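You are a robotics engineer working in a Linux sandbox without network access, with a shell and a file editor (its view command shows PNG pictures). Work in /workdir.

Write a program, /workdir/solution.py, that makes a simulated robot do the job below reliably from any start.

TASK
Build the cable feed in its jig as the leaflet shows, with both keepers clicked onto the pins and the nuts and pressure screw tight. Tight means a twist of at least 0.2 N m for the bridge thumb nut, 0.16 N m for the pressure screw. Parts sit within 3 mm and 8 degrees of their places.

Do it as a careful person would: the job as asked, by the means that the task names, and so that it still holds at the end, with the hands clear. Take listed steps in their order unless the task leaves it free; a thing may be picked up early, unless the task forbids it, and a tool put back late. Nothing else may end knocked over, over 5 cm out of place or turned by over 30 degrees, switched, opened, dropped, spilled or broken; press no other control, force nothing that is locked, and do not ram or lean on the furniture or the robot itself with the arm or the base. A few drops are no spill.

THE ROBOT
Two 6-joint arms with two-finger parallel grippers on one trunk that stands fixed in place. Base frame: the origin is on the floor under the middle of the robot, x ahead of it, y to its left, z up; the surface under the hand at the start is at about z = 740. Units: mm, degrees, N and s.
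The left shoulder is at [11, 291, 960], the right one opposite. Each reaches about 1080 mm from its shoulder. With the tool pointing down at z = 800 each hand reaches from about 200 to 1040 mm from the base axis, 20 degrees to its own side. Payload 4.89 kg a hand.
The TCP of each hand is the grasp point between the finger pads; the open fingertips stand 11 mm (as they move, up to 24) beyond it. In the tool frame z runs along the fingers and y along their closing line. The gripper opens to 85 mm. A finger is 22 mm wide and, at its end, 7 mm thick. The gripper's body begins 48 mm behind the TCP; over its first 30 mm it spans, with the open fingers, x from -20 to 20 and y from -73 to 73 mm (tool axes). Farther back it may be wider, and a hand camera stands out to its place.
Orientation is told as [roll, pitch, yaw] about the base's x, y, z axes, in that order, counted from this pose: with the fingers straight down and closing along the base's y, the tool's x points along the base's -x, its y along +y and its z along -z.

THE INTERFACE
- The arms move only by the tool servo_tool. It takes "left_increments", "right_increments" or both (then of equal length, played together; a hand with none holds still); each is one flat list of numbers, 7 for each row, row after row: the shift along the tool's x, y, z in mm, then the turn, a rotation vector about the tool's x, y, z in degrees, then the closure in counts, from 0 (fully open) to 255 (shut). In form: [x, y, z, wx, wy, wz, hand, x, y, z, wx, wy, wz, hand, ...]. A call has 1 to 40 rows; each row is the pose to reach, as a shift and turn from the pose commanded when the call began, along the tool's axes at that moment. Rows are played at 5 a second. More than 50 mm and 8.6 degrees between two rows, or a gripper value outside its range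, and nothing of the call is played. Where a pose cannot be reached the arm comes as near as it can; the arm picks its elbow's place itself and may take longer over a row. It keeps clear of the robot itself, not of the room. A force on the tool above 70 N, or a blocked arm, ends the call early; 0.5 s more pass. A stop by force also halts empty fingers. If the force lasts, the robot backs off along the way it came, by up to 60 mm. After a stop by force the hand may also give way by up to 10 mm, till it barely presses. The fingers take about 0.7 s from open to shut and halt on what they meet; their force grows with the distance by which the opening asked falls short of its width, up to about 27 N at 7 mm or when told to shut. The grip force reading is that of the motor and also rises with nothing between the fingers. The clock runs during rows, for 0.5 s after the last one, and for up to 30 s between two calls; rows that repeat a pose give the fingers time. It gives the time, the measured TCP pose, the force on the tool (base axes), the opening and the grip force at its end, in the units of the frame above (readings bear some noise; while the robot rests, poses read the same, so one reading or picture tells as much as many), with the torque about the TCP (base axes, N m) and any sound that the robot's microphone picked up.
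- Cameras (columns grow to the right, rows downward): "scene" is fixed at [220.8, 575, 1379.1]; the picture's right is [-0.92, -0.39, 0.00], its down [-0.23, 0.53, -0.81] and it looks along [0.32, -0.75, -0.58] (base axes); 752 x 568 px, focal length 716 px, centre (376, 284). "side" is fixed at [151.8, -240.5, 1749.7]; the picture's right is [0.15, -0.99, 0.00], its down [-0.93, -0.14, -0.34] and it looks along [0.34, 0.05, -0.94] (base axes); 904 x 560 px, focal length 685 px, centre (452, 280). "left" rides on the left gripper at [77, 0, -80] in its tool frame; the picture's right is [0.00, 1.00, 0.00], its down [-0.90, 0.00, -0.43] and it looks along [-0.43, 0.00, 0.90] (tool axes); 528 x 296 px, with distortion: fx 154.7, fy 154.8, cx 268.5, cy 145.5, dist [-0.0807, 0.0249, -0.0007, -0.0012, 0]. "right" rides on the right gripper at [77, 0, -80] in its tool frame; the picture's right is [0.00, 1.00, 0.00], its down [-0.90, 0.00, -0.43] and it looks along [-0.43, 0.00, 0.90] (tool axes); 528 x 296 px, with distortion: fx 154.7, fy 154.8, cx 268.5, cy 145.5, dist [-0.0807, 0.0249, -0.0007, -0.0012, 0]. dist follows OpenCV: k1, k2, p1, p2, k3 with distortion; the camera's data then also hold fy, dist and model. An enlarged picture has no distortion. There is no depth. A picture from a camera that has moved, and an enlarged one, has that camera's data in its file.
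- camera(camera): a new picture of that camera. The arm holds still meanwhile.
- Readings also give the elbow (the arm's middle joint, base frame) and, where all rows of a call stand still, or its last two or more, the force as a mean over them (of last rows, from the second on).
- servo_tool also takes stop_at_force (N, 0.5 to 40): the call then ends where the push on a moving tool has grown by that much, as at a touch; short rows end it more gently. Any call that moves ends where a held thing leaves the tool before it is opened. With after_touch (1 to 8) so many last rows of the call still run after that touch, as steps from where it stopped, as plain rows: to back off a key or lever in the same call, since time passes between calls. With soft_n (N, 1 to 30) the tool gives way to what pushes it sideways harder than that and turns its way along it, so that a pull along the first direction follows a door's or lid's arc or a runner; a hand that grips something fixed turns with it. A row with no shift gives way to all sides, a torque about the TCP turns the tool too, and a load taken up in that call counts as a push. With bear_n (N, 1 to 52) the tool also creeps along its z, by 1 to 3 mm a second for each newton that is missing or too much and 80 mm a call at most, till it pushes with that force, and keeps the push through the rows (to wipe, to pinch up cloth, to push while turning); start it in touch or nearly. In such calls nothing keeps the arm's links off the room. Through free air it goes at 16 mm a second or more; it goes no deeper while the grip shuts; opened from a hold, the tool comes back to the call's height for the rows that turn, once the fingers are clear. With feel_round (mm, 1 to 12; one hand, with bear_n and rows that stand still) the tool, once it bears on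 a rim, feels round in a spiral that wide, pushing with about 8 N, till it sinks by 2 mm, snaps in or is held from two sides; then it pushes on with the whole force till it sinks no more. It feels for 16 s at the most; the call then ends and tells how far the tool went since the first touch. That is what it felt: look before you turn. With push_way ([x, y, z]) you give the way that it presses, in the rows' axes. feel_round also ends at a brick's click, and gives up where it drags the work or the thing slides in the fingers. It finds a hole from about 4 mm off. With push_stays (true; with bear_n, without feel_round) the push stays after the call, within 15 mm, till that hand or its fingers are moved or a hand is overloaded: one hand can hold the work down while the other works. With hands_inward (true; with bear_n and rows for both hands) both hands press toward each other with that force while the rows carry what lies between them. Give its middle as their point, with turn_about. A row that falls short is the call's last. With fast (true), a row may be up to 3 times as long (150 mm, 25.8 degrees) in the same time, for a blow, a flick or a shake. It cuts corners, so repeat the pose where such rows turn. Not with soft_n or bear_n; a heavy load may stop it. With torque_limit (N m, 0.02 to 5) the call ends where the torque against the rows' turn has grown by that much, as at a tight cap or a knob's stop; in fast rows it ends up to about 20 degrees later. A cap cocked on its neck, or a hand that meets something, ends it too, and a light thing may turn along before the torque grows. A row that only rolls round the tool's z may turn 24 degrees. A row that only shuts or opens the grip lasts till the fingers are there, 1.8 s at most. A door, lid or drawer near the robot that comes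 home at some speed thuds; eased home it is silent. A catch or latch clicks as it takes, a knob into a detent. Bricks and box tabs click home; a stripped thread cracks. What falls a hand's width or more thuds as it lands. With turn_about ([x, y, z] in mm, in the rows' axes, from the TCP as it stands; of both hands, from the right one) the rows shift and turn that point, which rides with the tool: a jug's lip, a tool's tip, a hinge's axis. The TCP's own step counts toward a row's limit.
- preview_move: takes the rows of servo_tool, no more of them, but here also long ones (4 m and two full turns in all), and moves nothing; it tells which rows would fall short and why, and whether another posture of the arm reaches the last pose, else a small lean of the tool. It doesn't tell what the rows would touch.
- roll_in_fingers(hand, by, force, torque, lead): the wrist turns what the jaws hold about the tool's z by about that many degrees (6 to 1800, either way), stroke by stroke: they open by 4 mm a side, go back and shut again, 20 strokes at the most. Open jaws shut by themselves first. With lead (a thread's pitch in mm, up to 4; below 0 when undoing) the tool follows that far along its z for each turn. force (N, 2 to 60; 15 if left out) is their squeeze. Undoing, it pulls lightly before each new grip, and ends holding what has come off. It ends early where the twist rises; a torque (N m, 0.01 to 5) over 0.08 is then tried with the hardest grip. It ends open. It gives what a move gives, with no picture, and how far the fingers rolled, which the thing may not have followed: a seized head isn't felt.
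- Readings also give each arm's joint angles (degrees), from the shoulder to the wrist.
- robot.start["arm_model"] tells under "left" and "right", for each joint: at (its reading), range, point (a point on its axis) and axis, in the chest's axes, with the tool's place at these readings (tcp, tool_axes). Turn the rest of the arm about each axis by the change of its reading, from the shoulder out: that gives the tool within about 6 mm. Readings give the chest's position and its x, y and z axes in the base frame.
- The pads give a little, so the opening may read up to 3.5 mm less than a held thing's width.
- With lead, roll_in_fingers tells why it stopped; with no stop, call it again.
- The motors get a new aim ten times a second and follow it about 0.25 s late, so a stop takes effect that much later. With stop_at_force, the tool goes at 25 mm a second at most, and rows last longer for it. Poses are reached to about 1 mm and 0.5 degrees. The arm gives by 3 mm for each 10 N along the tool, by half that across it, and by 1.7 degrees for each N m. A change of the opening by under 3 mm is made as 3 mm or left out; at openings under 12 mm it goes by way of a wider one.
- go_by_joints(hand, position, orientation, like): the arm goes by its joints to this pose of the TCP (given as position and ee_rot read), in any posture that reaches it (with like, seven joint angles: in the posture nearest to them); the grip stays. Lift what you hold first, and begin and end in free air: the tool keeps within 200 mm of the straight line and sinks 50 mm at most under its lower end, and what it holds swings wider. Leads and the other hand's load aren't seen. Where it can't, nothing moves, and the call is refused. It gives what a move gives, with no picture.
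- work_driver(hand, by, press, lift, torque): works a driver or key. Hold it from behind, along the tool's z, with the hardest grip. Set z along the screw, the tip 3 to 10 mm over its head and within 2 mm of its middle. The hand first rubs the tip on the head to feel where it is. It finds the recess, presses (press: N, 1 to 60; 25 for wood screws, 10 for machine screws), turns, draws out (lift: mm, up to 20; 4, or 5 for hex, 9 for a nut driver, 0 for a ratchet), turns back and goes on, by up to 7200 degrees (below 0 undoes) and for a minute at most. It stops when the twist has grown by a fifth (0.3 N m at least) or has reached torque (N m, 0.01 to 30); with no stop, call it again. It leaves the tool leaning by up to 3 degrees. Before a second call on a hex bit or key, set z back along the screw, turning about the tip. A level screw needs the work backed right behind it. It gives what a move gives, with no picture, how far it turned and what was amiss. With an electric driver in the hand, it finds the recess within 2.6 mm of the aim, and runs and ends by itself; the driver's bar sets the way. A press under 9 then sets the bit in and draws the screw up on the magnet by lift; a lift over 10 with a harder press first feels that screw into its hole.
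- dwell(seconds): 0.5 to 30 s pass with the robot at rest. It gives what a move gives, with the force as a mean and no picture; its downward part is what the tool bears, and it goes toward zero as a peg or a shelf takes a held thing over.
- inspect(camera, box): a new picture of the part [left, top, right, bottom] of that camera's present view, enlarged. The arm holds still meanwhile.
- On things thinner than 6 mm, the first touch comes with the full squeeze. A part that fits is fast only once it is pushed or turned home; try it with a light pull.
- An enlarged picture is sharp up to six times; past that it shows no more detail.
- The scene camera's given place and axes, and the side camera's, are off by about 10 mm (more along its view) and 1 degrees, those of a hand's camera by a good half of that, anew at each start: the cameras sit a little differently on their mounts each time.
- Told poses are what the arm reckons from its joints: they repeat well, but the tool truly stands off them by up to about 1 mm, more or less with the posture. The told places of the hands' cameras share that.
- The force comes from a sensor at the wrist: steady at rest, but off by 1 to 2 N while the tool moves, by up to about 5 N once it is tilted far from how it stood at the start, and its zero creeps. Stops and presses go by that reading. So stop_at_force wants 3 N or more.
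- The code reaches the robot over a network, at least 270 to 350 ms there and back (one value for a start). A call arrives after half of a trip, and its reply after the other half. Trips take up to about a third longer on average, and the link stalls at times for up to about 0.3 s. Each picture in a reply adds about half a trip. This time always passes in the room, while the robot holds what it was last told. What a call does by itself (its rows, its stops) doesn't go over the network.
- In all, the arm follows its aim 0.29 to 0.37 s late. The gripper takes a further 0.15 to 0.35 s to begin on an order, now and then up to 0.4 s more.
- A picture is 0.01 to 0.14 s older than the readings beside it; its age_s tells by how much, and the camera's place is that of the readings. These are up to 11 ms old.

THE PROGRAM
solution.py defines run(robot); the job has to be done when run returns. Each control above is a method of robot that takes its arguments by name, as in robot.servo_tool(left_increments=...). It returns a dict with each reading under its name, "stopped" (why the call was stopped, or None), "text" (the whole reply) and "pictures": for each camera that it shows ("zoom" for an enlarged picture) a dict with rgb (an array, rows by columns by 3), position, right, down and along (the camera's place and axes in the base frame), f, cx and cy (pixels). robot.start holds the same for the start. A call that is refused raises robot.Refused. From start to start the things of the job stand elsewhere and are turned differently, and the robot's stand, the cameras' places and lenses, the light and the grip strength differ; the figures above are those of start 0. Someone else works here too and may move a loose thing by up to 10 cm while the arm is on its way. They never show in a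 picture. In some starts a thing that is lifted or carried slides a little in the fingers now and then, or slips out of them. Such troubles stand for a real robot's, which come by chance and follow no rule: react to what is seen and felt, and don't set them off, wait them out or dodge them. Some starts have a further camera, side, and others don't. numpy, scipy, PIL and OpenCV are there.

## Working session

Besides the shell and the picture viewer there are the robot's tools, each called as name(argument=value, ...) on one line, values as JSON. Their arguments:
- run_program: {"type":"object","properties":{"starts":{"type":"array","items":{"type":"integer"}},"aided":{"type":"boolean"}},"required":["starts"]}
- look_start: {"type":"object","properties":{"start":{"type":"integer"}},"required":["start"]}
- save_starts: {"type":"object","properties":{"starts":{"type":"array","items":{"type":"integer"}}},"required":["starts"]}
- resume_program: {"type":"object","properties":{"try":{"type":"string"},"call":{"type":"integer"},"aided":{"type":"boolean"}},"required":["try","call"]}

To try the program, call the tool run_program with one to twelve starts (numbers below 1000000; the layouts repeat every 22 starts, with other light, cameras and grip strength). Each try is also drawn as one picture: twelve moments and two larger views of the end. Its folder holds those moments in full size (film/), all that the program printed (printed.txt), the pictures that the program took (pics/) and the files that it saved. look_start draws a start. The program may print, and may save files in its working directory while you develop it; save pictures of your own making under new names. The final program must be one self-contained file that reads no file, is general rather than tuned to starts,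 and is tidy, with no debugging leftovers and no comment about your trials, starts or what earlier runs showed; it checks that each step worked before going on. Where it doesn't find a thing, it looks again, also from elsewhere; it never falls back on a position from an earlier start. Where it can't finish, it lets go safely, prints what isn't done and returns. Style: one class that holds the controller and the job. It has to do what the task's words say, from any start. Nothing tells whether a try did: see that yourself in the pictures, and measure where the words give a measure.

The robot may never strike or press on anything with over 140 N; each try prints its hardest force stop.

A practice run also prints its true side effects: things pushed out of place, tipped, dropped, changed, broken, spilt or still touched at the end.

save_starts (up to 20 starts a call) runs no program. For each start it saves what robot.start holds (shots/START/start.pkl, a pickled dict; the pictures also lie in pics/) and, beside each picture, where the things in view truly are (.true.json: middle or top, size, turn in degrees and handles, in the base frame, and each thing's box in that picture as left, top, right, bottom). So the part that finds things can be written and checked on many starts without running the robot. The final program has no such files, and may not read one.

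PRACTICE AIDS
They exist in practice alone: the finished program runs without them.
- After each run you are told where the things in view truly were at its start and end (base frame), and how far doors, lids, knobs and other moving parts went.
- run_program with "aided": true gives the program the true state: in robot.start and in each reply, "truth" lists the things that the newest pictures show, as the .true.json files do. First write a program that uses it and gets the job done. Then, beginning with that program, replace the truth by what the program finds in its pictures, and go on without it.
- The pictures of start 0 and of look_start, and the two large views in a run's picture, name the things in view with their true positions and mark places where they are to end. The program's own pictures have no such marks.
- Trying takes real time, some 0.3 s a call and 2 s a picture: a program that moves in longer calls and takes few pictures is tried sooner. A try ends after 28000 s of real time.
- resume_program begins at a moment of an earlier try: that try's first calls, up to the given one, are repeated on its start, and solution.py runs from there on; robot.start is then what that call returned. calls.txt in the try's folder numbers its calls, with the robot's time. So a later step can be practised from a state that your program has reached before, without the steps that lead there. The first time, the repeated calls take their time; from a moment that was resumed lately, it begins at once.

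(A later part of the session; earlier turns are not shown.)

```bash
cd /workdir && ls && wc -l src/*.py && cat src/f_class.py | sed -n 1,420p
```

```text
build.py
dev
mo.py
mont.py
pics
runs
shots
solution.py
src
src_bak_013
src_bak_018
src_bak_019
src_bak_022
start0
tl.py
  223 src/a_geom.py
  283 src/b_models.py
  108 src/c_edges.py
  170 src/d_search.py
  254 src/d_spot.py
  175 src/e_plan.py
  714 src/f_class.py
 1927 total


ATTEMPTS = 8
LOOKING_SLACK = 60.0
HEADINGS = (0, 70, -70, 35, -35)
CLICKS = {"snap", "click"}
MARGINS = (1.5, 1.5, 1.5, 1.5, 1.25, 1.12)
PROBES = [turn(Z * bearing)[:2, 0] * radius for radius, bearings in
          ((0, [0]), (0.9, (0, 180, 60, 240, 120, 300)), (1.8, range(30, 360, 40))) for bearing in bearings]


def counts_for(width):
    return int(np.clip(round((85.2 - width) * 3), 0, 255))


def placed(parts):
    return [(part.kind.body, part.pose) for part in parts]


def without(parts, part):
    return [other for other in parts if other is not part]


def is_home(part, seat):
    off = np.maximum(part.pose[:3, 3] - seat[:3, 3], (-np.inf, -np.inf, 0))
    askew = angle(part.pose[:3, 2], Z) if part.kind.twist else alike(part.kind, part.pose, seat)
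    return np.linalg.norm(off) < 2.4 and askew < 6


class CableFeed:
    """Builds the cable feed with two arms and their cameras. A step that goes wrong raises RuntimeError."""

    def __init__(self, robot):
        self.robot, self.reply = robot, robot.start
        self.troubles = RuntimeError, ValueError, robot.Refused
        self.left, self.right = self.hands = [self.new_hand("left", 1), self.new_hand("right", -1)]
        self.loose, self.fitted, self.heard = [], [], set()
        self.headings = itertools.cycle(HEADINGS)
        self.heights = heights_of(np.zeros((len(GRID_X), len(GRID_Y))))

    def new_hand(self, name, side):
        """What is known of a hand: base takes its readings to the jig's frame, lens mends its camera's told pose."""
        hand = Record(name=name, side=side, base=np.eye(4), lens=np.eye(4), counts=0, wood=None, load=None,
                      parked=False, settled=3, optics=self.robot.start["pictures"][name])
        hand.aim = self.told(hand)
        hand.mount = inverse(hand.aim) @ make_view(hand.optics).told
        return hand

    # ------------------------------------------------------------ readings and motion

    def read(self, hand, what):
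        return np.array(self.reply[f"{hand.name}_{what}"], float)

    def told(self, hand):
        return pose(self.read(hand, "position"),
                    Rotation.from_euler("xyz", self.read(hand, "ee_rot"), degrees=True).as_matrix() @ DOWN)

    def tool(self, hand):
        return hand.base @ self.told(hand)

    def aimed(self, hand):
        return hand.base @ hand.aim

    def width(self, hand):
        return float(self.read(hand, "width"))

    def other(self, hand):
        return self.left if hand is self.right else self.right

    def nearer(self, T):
        return self.left if T[1, 3] > 0 else self.right

    def holder(self):
        return next((hand for hand in self.hands if hand.load), None)

    def command(self, control, **arguments):
        self.reply = getattr(self.robot, control)(**arguments)
        report = " ".join(line for line in self.reply["text"].splitlines() if line.startswith("heard"))
        self.heard |= {sound for sound in (*CLICKS, "pop") if sound in report}

    def rows(self, hand, poses):
        steps = [inverse(self.aimed(hand)) @ T for T in poses]
        return {f"{hand.name}_increments": [float(n) for T in steps for n in (*T[:3, 3], *turn_of(T), hand.counts)]}

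    def lose_track(self, hand):
        hand.aim, hand.settled = self.told(hand), 0

    def track(self, hand):
        """In free air, draws the pose that the hand is thought to aim at toward the one that it reads."""
        error = inverse(hand.aim) @ self.told(hand)
        if np.linalg.norm(error[:3, 3]) > 1.5:
            hand.settled = 0
        hand.settled = min(hand.settled + 1, 4)
        hand.aim = hand.aim @ nudge(np.r_[error[:3, 3], turn_of(error)] / hand.settled)

    def play(self, hand, poses, **options):
        """Runs the tool through poses; False if the robot stopped on the way."""
        hand.parked = False
        for first in range(0, len(poses), 40):
            batch = poses[first:first + 40]
            self.command("servo_tool", **self.rows(hand, batch), **options)
            hand.aim = inverse(hand.base) @ batch[-1]
            self.trace(hand, options)  # DEV
            if self.reply["stopped"]:
                self.lose_track(hand)
                return False
        return True

    def move(self, hand, goal, stride=35, **options):
        return self.play(hand, between(self.aimed(hand), goal, stride), **options)

    def glide(self, hand, poses, slack=3, **options):
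        """Runs through poses in free air, where nothing should stop the hand or take its load."""
        for _ in range(2):
            arrived = self.play(hand, poses, **options)
            self.check_load(hand)
            self.track(hand)
            if arrived and gap(self.tool(hand), poses[-1])[0] < slack:
                return
            print("glide missed", self.tool(hand)[:3, 3], poses[-1][:3, 3], self.reply["text"].replace("\n", " | ")[:700])  # DEV
            if not arrived:
                break
            poses = between(self.aimed(hand), poses[-1], 15)
        raise RuntimeError(f"the {hand.name} hand was held up")

    def ease(self, hand):
        """Gives way by as much as the arm is strained, so that it barely presses."""
        R = self.told(hand)[:3, :3]
        force = R.T @ self.read(hand, "wrist_force")
        if np.linalg.norm(force) > 3:
            self.play(hand, [self.aimed(hand) @ pose(force * (0.15, 0.15, 0.3))] * 2)
        self.lose_track(hand)

    def route(self, hand, start, goal):
        """Poses from start to goal by way of a height at which the hand and its load pass over everything."""
        points = gripper(round(self.width(hand))).skin[::5]
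        if hand.load:
            points = np.vstack([points, carry(hand.load.grip, hand.load.kind.body.skin[::5])])

        def raised(T):
            there = carry(T, points)
            lack = np.maximum(TRAVEL_Z, height_at(self.heights, there) + 20) - there[:, 2]
            return shifted(T, Z * max(0, lack.max()))

        over = [raised(T) for T in between(raised(start), raised(goal), 32, 7)]
        rise = between(start, raised(start), 25) if gap(start, raised(start))[0] > 0 else []
        fall = between(over[-1], goal, 18) if gap(goal, over[-1])[0] > 0 else []
        return rise + rise[-1:] + over + over[-1:] + fall

    def travel(self, hand, goal, slack=3):
        self.glide(hand, self.route(hand, self.aimed(hand), goal), slack)

    def reaches(self, hand, poses):
        picks = sorted({*np.linspace(0, len(poses) - 1, 30).astype(int)})
        text = self.robot.preview_move(**self.rows(hand, [poses[i] for i in picks]))["text"]
        print("preview", text.replace("\n", " | ")[:400]) if "hand would fall short" in text else 0  # DEV
        return "hand would fall short" not in text

    def set_jaws(self, hand, width):
        hand.counts = counts_for(width)
        self.play(hand, [self.aimed(hand)] * 2)

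    def park(self, hand):
        if not hand.parked:
            self.travel(hand, upright((-100, hand.side * 430, 300)))
            hand.parked = True

    # ------------------------------------------------------------ looking

    def look(self, hand, point, span):
        """An enlarged picture from the hand's camera that takes in about `span` mm round a point."""
        optics = hand.optics
        ahead = carry(inverse(self.tool(hand) @ hand.mount @ hand.lens), point)
        slope = ahead[:2] / max(ahead[2], 1)
        square = slope @ slope
        bend = 1 + optics["dist"][0] * square + optics["dist"][1] * square ** 2
        size = np.array(optics["rgb"].shape[1::-1])
        half = size / 2 / np.clip(size[1] * max(ahead[2], 1) / (optics["f"] * span), 1, 6)
        middle = np.clip((optics["cx"], optics["cy"]) + optics["f"] * bend * slope, half, size - half)
        box = [int(round(n)) for n in (*(middle - half), *(middle + half))]
        view = make_view(self.robot.inspect(camera=hand.name, box=box)["pictures"]["zoom"])
        view.eye, view.wood, view.point = hand.base @ view.told @ hand.lens, hand.wood, np.array(point, float)
        view.hand = gripper(round(self.width(hand))).jaws, self.tool(hand)
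        return view

    def viewpoint(self, hand, point, away, yaw=0.0, pitch=0.0):
        """The tool pose from which the camera sees a point straight ahead, clear of the fingers."""
        R = turn(Z * yaw) @ turn(Y * pitch) @ DOWN
        sight = R @ hand.mount[:3, :3] @ unit((0, -0.2, 1))
        return pose(point - away * sight - R @ hand.mount[:3, 3], R)

    def find_bench(self, hand):
        """Finds the board from high up and takes the jig's frame from it, roughly."""
        hand.base = np.eye(4)
        for x, y, yaw in ((520, 0, 0), (440, 120, 15), (620, 120, -15)):
            spot = np.array([x, hand.side * y, BOARD_HEIGHT])
            self.move(hand, self.viewpoint(hand, spot, 450, yaw, 10))
            board = find_board(self.look(hand, spot, 740))
            if board:
                hand.base, hand.wood = inverse(board.pose), board.wood
                return
        raise RuntimeError("the board is not in sight")

    def calibrate(self, hand):
        """Looks at the jig from several sides to learn where it stands and how the camera sits on the hand."""
        for lap in range(3):
            views, jigs = [], []
            for away, yaw, pitch in ((300, 0, 10), (240, 0, -15), (230, 0, 30), (250, 90, 0), (260, -90, 0),
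                                     (230, 50, 25), (330, -45, -10)):
                self.move(hand, self.viewpoint(hand, 40 * Z, away + 25 * lap, yaw * (1 - lap / 5), pitch - 6 * lap))
                self.track(hand)
                view = self.look(hand, 40 * Z, 216 + 30 * lap)
                T, found = find_jig(view)
                if found > 0.6 - 0.05 * lap:
                    views.append(view)
                    jigs.append(T)
            lens, T, found = reconcile(views, jigs) if len(views) > 3 else (None, None, 0)
            print("calib", hand.name, len(views), round(found, 2), lens is not None and (lens[:3, 3], turn_of(lens), (inverse(hand.base) @ T)[:3, 3]))  # DEV
            if found > 0.62 - 0.04 * lap:
                hand.lens, hand.base = lens, inverse(T) @ hand.base
                return
        raise RuntimeError("the jig is not clearly in sight")

    # ------------------------------------------------------------ finding the parts

    def survey(self, lap=0):
        """Looks the bench over for all the parts that are not fitted yet, from other places in each round."""
        views = []
        for hand in sorted(self.hands, key=lambda hand: hand.parked):
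            self.park(self.other(hand))
            hand.counts = 0
            for x, y in ((-100, 90), (-100, 290), (80, 290), (80, 90)):
                spot = np.array([x, hand.side * y, 0.0])
                start = spot + (-45 * (lap % 2), hand.side * 55 * (lap % 3), 0)
                self.travel(hand, self.viewpoint(hand, start, 340 + 30 * lap, 0, 5), LOOKING_SLACK)
                views.append(self.look(hand, start + Y * hand.side * (20 if y < 200 else -20), 340 + 70 * lap))
        wanted = [kind for kind, _ in STEPS[len(self.fitted):]]
        self.loose, taken = take_stock(views, wanted, self.fitted, 0.6 - 0.06 * lap)
        self.heights = heights_of(taken)
        print("survey", lap, [(p.kind.name.split()[1], p.pose[:3, 3].round().astype(int).tolist(), round(p.pose[2, 2], 1), round(p.score, 2)) for p in self.loose])  # DEV

    def examine(self, part):
        """Looks at a loose part closely from two sides; notes and gives what lies there, or None."""
        hand, spot, views = self.nearer(part.pose), part.pose[:3, 3], []
        self.park(self.other(hand))
        for offset in ((0, -90, 0), (-50, 90, 0)):
            self.travel(hand, shifted(self.viewpoint(hand, spot, 270), offset), LOOKING_SLACK)
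            views.append(self.look(hand, spot, 60 + 1.9 * part.kind.radius))
        group = next(group for group in LOOKALIKES if part.kind in group)
        finds = [recognise(views, kind, spot[:2], 9, 0.6, [part.pose] * (kind is part.kind)) for kind in group]
        if likeliest(finds).score < 0.75:
            finds += [recognise(views, kind, spot[:2], 9, 0.6, propped=True) for kind in group]
        find = right_way_up(views, likeliest(finds))
        print("examine", part.kind.name, "->", find.kind.name, find.pose[:3, 3], find.pose[2, :3], round(find.score, 2), round(find.found, 2))  # DEV
        self.loose = without(self.loose, part)
        if find.score < 0.62 or find.found < 0.45:
            return None
        self.loose.append(find)
        return find

    def locate(self, kind):
        """A loose part of a kind, closely looked at."""
        for lap in range(4):
            for part in sorted((p for p in self.loose if p.kind is kind), key=lambda part: abs(part.pose[1, 3])):
                find = self.examine(part)
                if find and find.kind is kind:
                    return find
            if lap < 3:
                self.survey(lap)
        raise RuntimeError(f"no {kind.name} is in sight")

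    # ------------------------------------------------------------ taking the parts

    def obstacles(self, but=None):
        return FIXTURES + placed(without(self.loose + self.fitted, but))

    def check_load(self, hand):
        if hand.load and self.width(hand) < max(hand.load.width - 4.5, 1.2):
            name, hand.load = hand.load.kind.name, None
            raise RuntimeError(f"the {name} slipped out of the fingers")

    def clasp(self, hand, kind, hold, grip):
        """Shuts the fingers on a part and makes sure that they have it."""
        self.set_jaws(hand, 0)
        print("clasp", kind.name, hold.width, self.width(hand))  # DEV
        if not max(hold.width - 4, 1.2) < self.width(hand) < hold.width + 2.5:
            self.set_jaws(hand, hold.width + 12)
            self.move(hand, backed(self.aimed(hand), STAND_OFF), 10)
            raise RuntimeError(f"the fingers missed the {kind.name}")
        hand.load = Record(kind=kind, grip=grip, width=hold.width, chances=2 * hold.fits)

    def reach_for(self, hand, kind, goal):
        if not self.move(hand, goal, 5, stop_at_force=7):
            self.move(hand, backed(goal, STAND_OFF), 10)
            raise RuntimeError(f"something was in the way to the {kind.name}")

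    def grasp(self, hand, part, plan):
        """Shuts a hand on a part as planned, after a last look from just over it."""
        kind, hand.counts = part.kind, counts_for(plan.opening)
        self.park(self.other(hand))
        self.travel(hand, backed(plan.tool, STAND_OFF))
        view, screens = self.look(hand, part.pose[:3, 3], 35 + 1.8 * kind.radius), self.obstacles(part)
        seen = finds_of([view], kind, [part.pose], 5, 0.45, [view.hand, *screens])[0]
        T, found = refine([view], kind.body, seen.pose, [2, 2, 0.3, 0.4, 0.4, 3], FINE, screens)
        print("last look", round(seen.score, 2), round(found, 2), T[:3, 3] - part.pose[:3, 3], turn_of(T @ inverse(part.pose)))  # DEV
        self.sketch(view, (kind.body, T))  # DEV
        if found < 0.4:
            raise RuntimeError(f"the {kind.name} is no longer where it was")
        grip = inverse(plan.tool) @ part.pose
        goal = spun_like(kind, T, part.pose) @ inverse(grip)
        self.move(hand, backed(goal, STAND_OFF - 10))
        self.reach_for(hand, kind, goal)
        self.clasp(hand, kind, plan.hold, grip)
        self.loose = without(self.loose, part)

    def sight_load(self, hand, corrections=(np.eye(4), np.eye(4))):
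        """Measures with both hands' cameras how a part sits in the fingers; corrections mend the cameras' poses."""
        load, tool = hand.load, self.tool(hand)
        expected = tool @ load.grip
        views = [self.look(eye, expected[:3, 3], 34 + 1.7 * load.kind.radius) for eye in (hand, self.other(hand))]
        for view, correction in zip(views, corrections):
            view.eye = correction @ view.eye
        screens = [(gripper(round(load.width)).screen, tool)] + FIXTURES + placed(self.fitted)
        find = in_fingers(views, load, tool, screens)
        grip = inverse(tool) @ find.pose  # DEV
        print("in hand", round(find.found, 2), grip[:3, 3] - load.grip[:3, 3], turn_of(grip @ inverse(load.grip)))  # DEV
        for view in views: self.sketch(view, (load.kind.body, find.pose), screens=screens)  # DEV
        if find.found < 0.4:
            load.chances = 0
            raise RuntimeError(f"the {load.kind.name} lies badly in the fingers")
        load.grip = inverse(tool) @ find.pose

    def watch(self, hand):
        """Takes the other hand to where its camera adds the most to what this hand's camera sees of its part."""
        watcher, load, tool = self.other(hand), hand.load, self.tool(hand)
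        T, holding, screens = tool @ load.grip, gripper(round(load.width)), FIXTURES + placed(self.fitted)
        own = insight(load.kind.body, T, tool @ hand.mount, [(holding.screen, tool), *screens])

        def doubt(place):
            added = insight(load.kind.body, T, place @ watcher.mount, [(holding, tool), *screens])
            return np.trace(np.linalg.inv(own + added))

        watcher.counts = 0
        places = [self.viewpoint(watcher, T[:3, 3], 300, -watcher.side * yaw, pitch)
                  for yaw in (105, 85, 60, 35) for pitch in (-45, -30)]
        for place in sorted(places, key=doubt):
            way = self.route(watcher, self.aimed(watcher), place)
            if room_for(place, 85, [(holding, tool)], self.heights) > 5 and self.reaches(watcher, way):
                print("watch", attitude(place))  # DEV
                return self.glide(watcher, way)
        raise RuntimeError(f"the {load.kind.name} cannot be seen in the fingers")

    def hand_over(self, giver):
        """Passes the part to the other hand, which takes it the way it is to be fitted."""
        taker, kind = self.other(giver), giver.load.kind
        for hold, relative, offer in meetings(kind, giver.load.grip, giver.load.width, giver.side):
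            wait, afar = (backed(offer @ relative, STAND_OFF + more) for more in (0, 70))
            way = self.route(taker, self.aimed(taker), afar) + between(afar, wait, 15)
            if (self.reaches(giver, self.route(giver, self.aimed(giver), offer))
                    and self.reaches(taker, way + [offer @ relative])):
                break
        else:
            raise RuntimeError(f"the {kind.name} cannot be passed on")
        print("meeting", attitude(offer), attitude(wait))  # DEV
        self.travel(giver, offer)
        taker.counts = counts_for(hold.width + 10)
        self.glide(taker, way)
        self.check_load(giver)
        grip = inverse(relative) @ giver.load.grip
        self.sight_load(giver)
        goal = self.tool(giver) @ giver.load.grip @ inverse(grip)
        self.move(taker, backed(goal, STAND_OFF - 10))
        self.reach_for(taker, kind, goal)
        self.clasp(taker, kind, hold, grip)
        width, giver.load = giver.load.width, None
        self.set_jaws(giver, width + 9)
        self.glide(giver, between(offer, backed(offer, 40), 10) + between(backed(offer, 40), backed(offer, 120), 30))
        self.park(giver)
        self.check_load(taker)
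        return taker

    def set_down(self, hand):
        """Lays the hand's part on a free spot, as it rests most readily and turned anew each time, and lets go."""
        load = hand.load
        self.park(self.other(hand))
        spot = free_spot(load.kind, self.obstacles() + PIN_LANE, self.heights, hand.side)
        goal = laying_pose(load, spot, next(self.headings), self.obstacles() + FLOORS, self.heights)
        self.travel(hand, shifted(goal, (10 + load.kind.radius / 2) * Z))
        self.move(hand, shifted(goal, -3 * Z), 1.5, stop_at_force=4)
        print("set down", spot, attitude(goal), (goal @ load.grip)[2, :3], self.tool(hand)[:3, 3] - goal[:3, 3])  # DEV
        self.loose.append(Record(kind=load.kind, pose=goal @ load.grip))
        self.let_go(hand)

    def let_go(self, hand):
        self.ease(hand)
        width, hand.load = hand.load.width, None
        self.set_jaws(hand, max(width + 9, self.width(hand)))
        self.glide(hand, between(self.aimed(hand), backed(self.aimed(hand), 30), 10))

    def choose_grasp(self, part, purposes):
        """The hand, the plan and the first of the purposes for which a part can be got at."""
        near = self.nearer(part.pose)
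        for hand, purpose in itertools.product((near, self.other(near)), purposes):
            for plan in plan_grasps(part, purpose, hand.side, self.obstacles(part) + FLOORS, self.heights)[:6]:
                way = self.route(hand, self.aimed(hand), backed(plan.tool, STAND_OFF))
                if self.reaches(hand, way + [plan.tool]):
                    print("plan", hand.name, purpose, round(plan.cost, 1), plan.opening, attitude(plan.tool))  # DEV
                    return hand, plan, purpose
        raise RuntimeError(f"the {part.kind.name} cannot be got at")

    def pick_up(self, part, purposes):
        """Lifts a loose part; gives the hand and the first of the purposes that it could be taken for."""
        hand, plan, purpose = self.choose_grasp(part, purposes)
        self.grasp(hand, part, plan)
        self.glide(hand, between(self.aimed(hand), shifted(self.aimed(hand), 24 * Z), 8))
        return hand, purpose

    def clear_lane(self):
        """Lays aside the loose parts that lie where the hand has to pass with a pin."""
        for part in [p for p in self.loose if clearance(carry(p.pose, p.kind.body.skin), PIN_LANE) < 3]:
```

```bash
cd /workdir && sed -n 420,720p src/f_class.py
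```

```text
        for part in [p for p in self.loose if clearance(carry(p.pose, p.kind.body.skin), PIN_LANE) < 3]:
            find = self.examine(part)
            if find is None:
                raise RuntimeError(f"the {part.kind.name} is no longer where it was")
            self.set_down(self.pick_up(find, ("fit", "shift"))[0])

    def take(self, kind):
        """Gets a part of a kind into a hand, held the way it is to be fitted; gives that hand."""
        if kind is PIN:
            self.clear_lane()
        for _ in range(3):
            hand, purpose = self.pick_up(self.locate(kind), ("fit", "pass", "shift"))
            if purpose != "shift":
                return hand if purpose == "fit" else self.hand_over(hand)
            self.set_down(hand)
        raise RuntimeError(f"the {kind.name} cannot be taken the right way")

    # ------------------------------------------------------------ fitting the parts

    def best_twin(self, hand, seat):
        """Of the poses that are the same to the part in its seat, the one that suits the hand best."""
        load, kind = hand.load, hand.load.kind
        tools = seat @ kind.twins @ inverse(load.grip)
        leans, yaws = leans_and_yaws(tools)
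        costs = leans / 8 + np.abs(yaws) / 60 + 100 * (np.abs(yaws) > 115) + 0.5 * tools[:, 1, 0] * np.sign(seat[1, 3])
        rooms = {i: room_for(shifted(tools[i], -kind.way * kind.drop), load.width + 9, self.obstacles(), self.heights)
                 for i in np.argsort(costs)[:8]}
        best = min(rooms, key=lambda i: costs[i] - min(rooms[i], 2))
        print("twin", attitude(tools[best]), "room", round(rooms[best], 1))  # DEV
        return kind.twins[best]

    def sight_jig(self, hand, seat, screens):
        """Looks at the jig round a seat; gives the view and the jig's pose as this hand finds it from here."""
        view = self.look(hand, (*seat[:2, 3] / 2, max(seat[2, 3] * 0.8, 45)), 150)
        T, found = refine([view], JIG, np.eye(4), [1.2, 1.2, 0.3, 0.1, 0.1, 0.3], FINE, screens + placed(self.fitted))
        print("jig seen", hand.name, round(found, 2), T[:3, 3], turn_of(T))  # DEV
        self.sketch(view, (JIG, T), screens=screens + placed(self.fitted))  # DEV
        return view, T if found > 0.4 else np.eye(4)

    def align(self, hand, home):
        """Measures the held part and its seat with both cameras; gives the tool pose that seats the part."""
        load, kind = hand.load, hand.load.kind
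        self.watch(hand)
        held = [(gripper(round(load.width)).screen, self.tool(hand)), (kind.body, self.tool(hand) @ load.grip)]
        (near, T), (far, theirs) = (self.sight_jig(looker, home, held) for looker in (hand, self.other(hand)))
        far.eye = T @ inverse(theirs) @ far.eye
        self.sight_load(hand, (np.eye(4), T @ inverse(theirs)))
        for part in self.fitted:
            if part.kind is CARRIERS.get(kind.name):
                screens = held + FIXTURES + placed(without(self.fitted, part))
                slack = [1.5, 1.5, 0.3, 0.3, 0.3, 1.5]
                own, found = refine([near, far], part.kind.body, T @ part.pose, slack, FINE, screens)
                print("carrier seen", round(found, 2), own[:3, 3], turn_of(own))  # DEV
                T = own @ inverse(part.kind.seats[0]) if found > 0.4 else T
        return T @ home @ inverse(load.grip)

    def line_up(self, hand, seat):
        """Sets the part close before its seat, measuring anew if it has slid; gives the tool pose that seats it."""
        load, kind = hand.load, hand.load.kind
        home = seat @ self.best_twin(hand, seat)
        for _ in range(3):
            grip, waiting = load.grip, shifted(home @ inverse(load.grip), -kind.way * (kind.hover + 6))
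            if np.greater(gap(self.tool(hand), waiting), (25, 30)).any():
                self.park(self.other(hand))
                self.travel(hand, waiting)
            else:
                self.glide(hand, between(self.aimed(hand), waiting, 4), stop_at_force=7)
            goal = self.align(hand, home)
            if np.less(gap(grip, load.grip), (3.5, 5)).all():
                break
        self.glide(hand, between(self.aimed(hand), shifted(goal, -kind.way * (kind.hover - 3)), 4), stop_at_force=7)
        return goal

    def take_again(self, part, seat):
        """Takes hold of a part that is not home and sets it straight; gives the hand and its pose that seats it."""
        hand, plan, _ = self.choose_grasp(part, ("fit",))
        self.grasp(hand, part, plan)
        home = pose(seat[:3, 3], part.pose[:3, :3]) if part.kind.twist else spun_like(part.kind, seat, part.pose)
        goal = home @ inverse(hand.load.grip)
        self.move(hand, shifted(goal, -part.kind.way * self.shortfall(hand, goal)), 1, stop_at_force=10)
        return hand, goal

    def shortfall(self, hand, goal):
        return float((goal[:3, 3] - self.tool(hand)[:3, 3]) @ hand.load.kind.way)

    def press(self, hand, force, rows, **options):
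        """Bears on the part along its way with a force."""
        way = self.aimed(hand)[:3, :3].T @ hand.load.kind.way
        self.play(hand, [self.aimed(hand)] * rows, bear_n=force, push_way=[float(n) for n in way], **options)
        self.ease(hand)
        self.check_load(hand)

    def back_out(self, hand, goal, trouble):
        """Draws the part out of its seat again and gives up on this go."""
        hand.load.chances -= 1
        self.move(hand, shifted(goal, -hand.load.kind.way * hand.load.kind.hover), 4)
        raise RuntimeError(trouble)

    def insert(self, hand, goal):
        """Slides the part in as far as it goes freely; where it is caught too soon, tries the spots round about."""
        kind, target, least = hand.load.kind, goal, np.inf
        across = np.array([np.cross(kind.way, Y), Y])
        for _ in range(28):
            self.move(hand, shifted(target, -kind.way * (kind.drop or -2.5)), 2, stop_at_force=7)
            self.check_load(hand)
            if kind is GUIDE and self.shortfall(hand, goal) > kind.drop + 2:
                self.press(hand, 6, 3, feel_round=2.5)
            short = self.shortfall(hand, goal)
            print("insert", (target - goal)[:3, 3], self.tool(hand)[:3, 3] - goal[:3, 3], turn_of(self.tool(hand) @ inverse(goal)))  # DEV
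            if np.linalg.norm(across @ (self.tool(hand) - goal)[:3, 3]) > 4.5:
                break
            if short < kind.drop + kind.catch + 2:
                return
            if short < least - 3:
                least, reached = short, self.tool(hand)[:3, 3] + kind.way * short
                targets = [pose(reached + probe @ across, goal[:3, :3]) for probe in PROBES[target is goal:]]
            if not targets:
                break
            target = targets.pop(0)
            self.play(hand, [shifted(self.aimed(hand), -2.5 * kind.way), shifted(target, -(short + 2.5) * kind.way)])
        self.back_out(hand, goal, f"the {kind.name} does not go in")

    def push_through(self, hand, goal):
        """Pushes a pin on through its roller till its head meets the wall."""
        for force in (14, 14, 18, None):
            if self.shortfall(hand, goal) < 1:
                return
            if force is None:
                self.back_out(hand, goal, "the axle pin sticks")
            self.press(hand, force, 8 + int(self.shortfall(hand, goal) / 2))
            print("pushed", force, self.tool(hand)[:3, 3] - goal[:3, 3])  # DEV

    def click_on(self, hand, goal):
        """Presses a keeper down on its pin till it snaps."""
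        for force in (18, 28, 38, None):
            if self.heard & CLICKS:
                return
            if force is None:
                self.back_out(hand, goal, "the pin keeper does not click")
            self.press(hand, force, 10)
            print("pressed", force, self.tool(hand)[:3, 3] - goal[:3, 3])  # DEV

    def tighten(self, hand, goal):
        """Turns a nut or the screw till the wrist feels its twist, and unwinds the wrist; False if it never does."""
        load, wrist = hand.load, self.read(hand, "joint angles")[-1]
        self.ease(hand)
        self.park(self.other(hand))
        for margin in MARGINS:
            self.command("roll_in_fingers", hand=hand.name, by=1800, lead=PITCH, torque=margin * load.kind.twist)
            self.lose_track(hand)
            print("rolled", self.tool(hand)[:3, 3] - goal[:3, 3], attitude(self.tool(hand))[6], self.width(hand), self.reply["text"].split("chest axes")[-1].replace("\n", " | ")[-150:])  # DEV
            if self.reply["stopped"]:
                break
        tight = "torque asked for" in (self.reply["stopped"] or "")
        self.set_jaws(hand, max(load.width + 13, self.width(hand)))
        wound = self.read(hand, "joint angles")[-1] - wrist
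        self.play(hand, [self.aimed(hand) @ spin(Z * by) for by in np.linspace(0, hand.side * wound, 18)])
        return tight

    def put_in(self, hand, goal):
        """Works the hand's part home and lets go of it."""
        kind, self.heard = hand.load.kind, self.heard - CLICKS
        self.insert(hand, goal)
        if kind is PIN:
            self.push_through(hand, goal)
        if kind is KEEPER:
            self.click_on(hand, goal)
        secure = not kind.twist or self.tighten(hand, goal)
        self.let_go(hand)
        if not secure:
            raise RuntimeError(f"the {kind.name} is not tight")

    def jog_yoke(self):
        """Circles the yoke about its place, so that a bushing on it drops into its hole; gives the hand."""
        yoke = next(part for part in self.fitted if part.kind is YOKE)
        hand, plan, _ = self.choose_grasp(yoke, ("fit",))
        self.grasp(hand, yoke, plan)
        goal = yoke.pose @ inverse(hand.load.grip)
        self.play(hand, [shifted(goal, turn(Z * 36 * k) @ X * min(1.4, (36 - k) / 18)) for k in range(37)])
        self.let_go(hand)
        return hand

    def secure_keepers(self):
        """Presses the keepers down again with shut fingertips, after one was heard to pop off its pin."""
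        self.heard.remove("pop")
        for keeper in [part for part in self.fitted if part.kind is KEEPER]:
            hand, home = self.nearer(keeper.pose), keeper.pose @ pose((7, 0, 19.5 + finger_reach(0)), DOWN)
            self.park(self.other(hand))
            hand.counts = counts_for(0)
            self.travel(hand, backed(home, 18))
            self.move(hand, home, 2, stop_at_force=7)
            self.play(hand, [self.aimed(hand)] * 10, bear_n=28)
            self.ease(hand)
            proud = (self.tool(hand) - home)[2, 3]
            print("secured", proud)  # DEV
            self.move(hand, backed(home, 18), 4)
            if abs(proud) > 2.5:
                raise RuntimeError("a pin keeper has come off its pin")

    def check_seat(self, hand, kind, seat):
        """Looks at a seat from two sides; gives the part that is in it or on the way into it, or None."""
        views, screens = [], FIXTURES + placed(self.fitted)
        self.park(self.other(hand))
        for offset in ((30, -70, 0), (-30, 70, 0)):
            place = self.viewpoint(hand, seat[:3, 3], 290 - 0.85 * seat[2, 3])
            self.travel(hand, shifted(place, offset), LOOKING_SLACK)
            views.append(self.look(hand, seat[:3, 3], 45 + 1.6 * kind.radius))
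        seats = [seat @ spin(Z * by) for by in range(0, 60 if kind is SCREW else 1, 6)]
        lane = [shifted(T, -kind.way * out) for T in seats for out in range(0, kind.hover, 2)]
        finds = []
        for poses, reach, favour in ((seats, 0, 0.08), (lane, 2, 0)):
            lead = finds_of(views, kind, poses, reach, 0.4, screens)[0]
            T, found = refine(views, kind.body, lead.pose, [2, 2, 2, 3, 3, 3], (2, *FINE), screens)
            finds.append(finds_of(views, kind, [T], 0, 0.4, screens)[0])
            print("seated", kind.name, round(found, 2), round(finds[-1].score, 2), T[:3, 3] - seat[:3, 3], turn_of(T))  # DEV
            finds[-1].score += found + favour
        part = likeliest(finds)
        for view in views: self.sketch(view, (kind.body, part.pose), screens=screens)  # DEV
        return part if part.score > 1.0 else None

    # ------------------------------------------------------------ the job

    def attempt(self, kind, seat, first):
        """One go at fitting a part, from whatever state the last go has left."""
        holder, part = self.holder(), None
        if holder and not (holder.load.chances and holder.load.kind is kind):
            self.set_down(holder)
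        elif not holder and not first:
            part = self.check_seat(self.nearer(seat), kind, seat)
            if part is None:
                self.survey()
            elif is_home(part, seat) and not kind.twist:
                return
        if part is None:
            hand = self.holder() or self.take(kind)
            self.put_in(hand, self.line_up(hand, seat))
        elif kind is BUSHING and gap(part.pose, seat)[0] < kind.catch + 2:
            hand = self.jog_yoke()
        else:
            hand, goal = self.take_again(part, seat)
            self.put_in(hand, goal)
        part = self.check_seat(hand, kind, seat)
        if part is None or not is_home(part, seat):
            raise RuntimeError(f"the {kind.name} is not in its place")

    def step(self, kind, seat):
        for count in range(ATTEMPTS):
            try:
                self.attempt(kind, seat, count == 0)
                break
            except self.troubles as trouble:
                print(f"Trouble: {trouble}.")
        else:
            raise RuntimeError(f"the {kind.name} could not be fitted")
        self.fitted.append(Record(kind=kind, pose=seat))
        if "pop" in self.heard:
            self.secure_keepers()

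    def prepare(self):
        """Finds the jig with each hand in turn, the other keeping to its own side, and then finds the parts."""
        self.move(self.right, upright((450, -350, 1060)))
        for hand, other in itertools.permutations(self.hands):
            self.find_bench(hand)
            if not other.parked:
                other.base = hand.base
                self.park(other)
            self.calibrate(hand)
            self.park(hand)
        self.survey()

    def withdraw(self):
        """Lays down whatever the hands still hold and takes them clear of the work."""
        for hand in sorted(self.hands, key=lambda hand: hand.load is None):
            try:
                if hand.load:
                    self.set_down(hand)
                if hand.wood is not None:
                    self.park(hand)
            except self.troubles as trouble:
                print(f"Trouble: {trouble}.")

    def build(self):
        try:
            self.prepare()
            for kind, seat in STEPS:
                self.step(kind, seat)
            print("The cable feed is built.")
        except self.troubles as trouble:
            names = ", ".join(kind.name for kind, _ in STEPS[len(self.fitted):])
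            print(f"Stopped: {trouble}. Not fitted: {names}.")
        self.withdraw()


def run(robot):
    CableFeed(robot).build()
```

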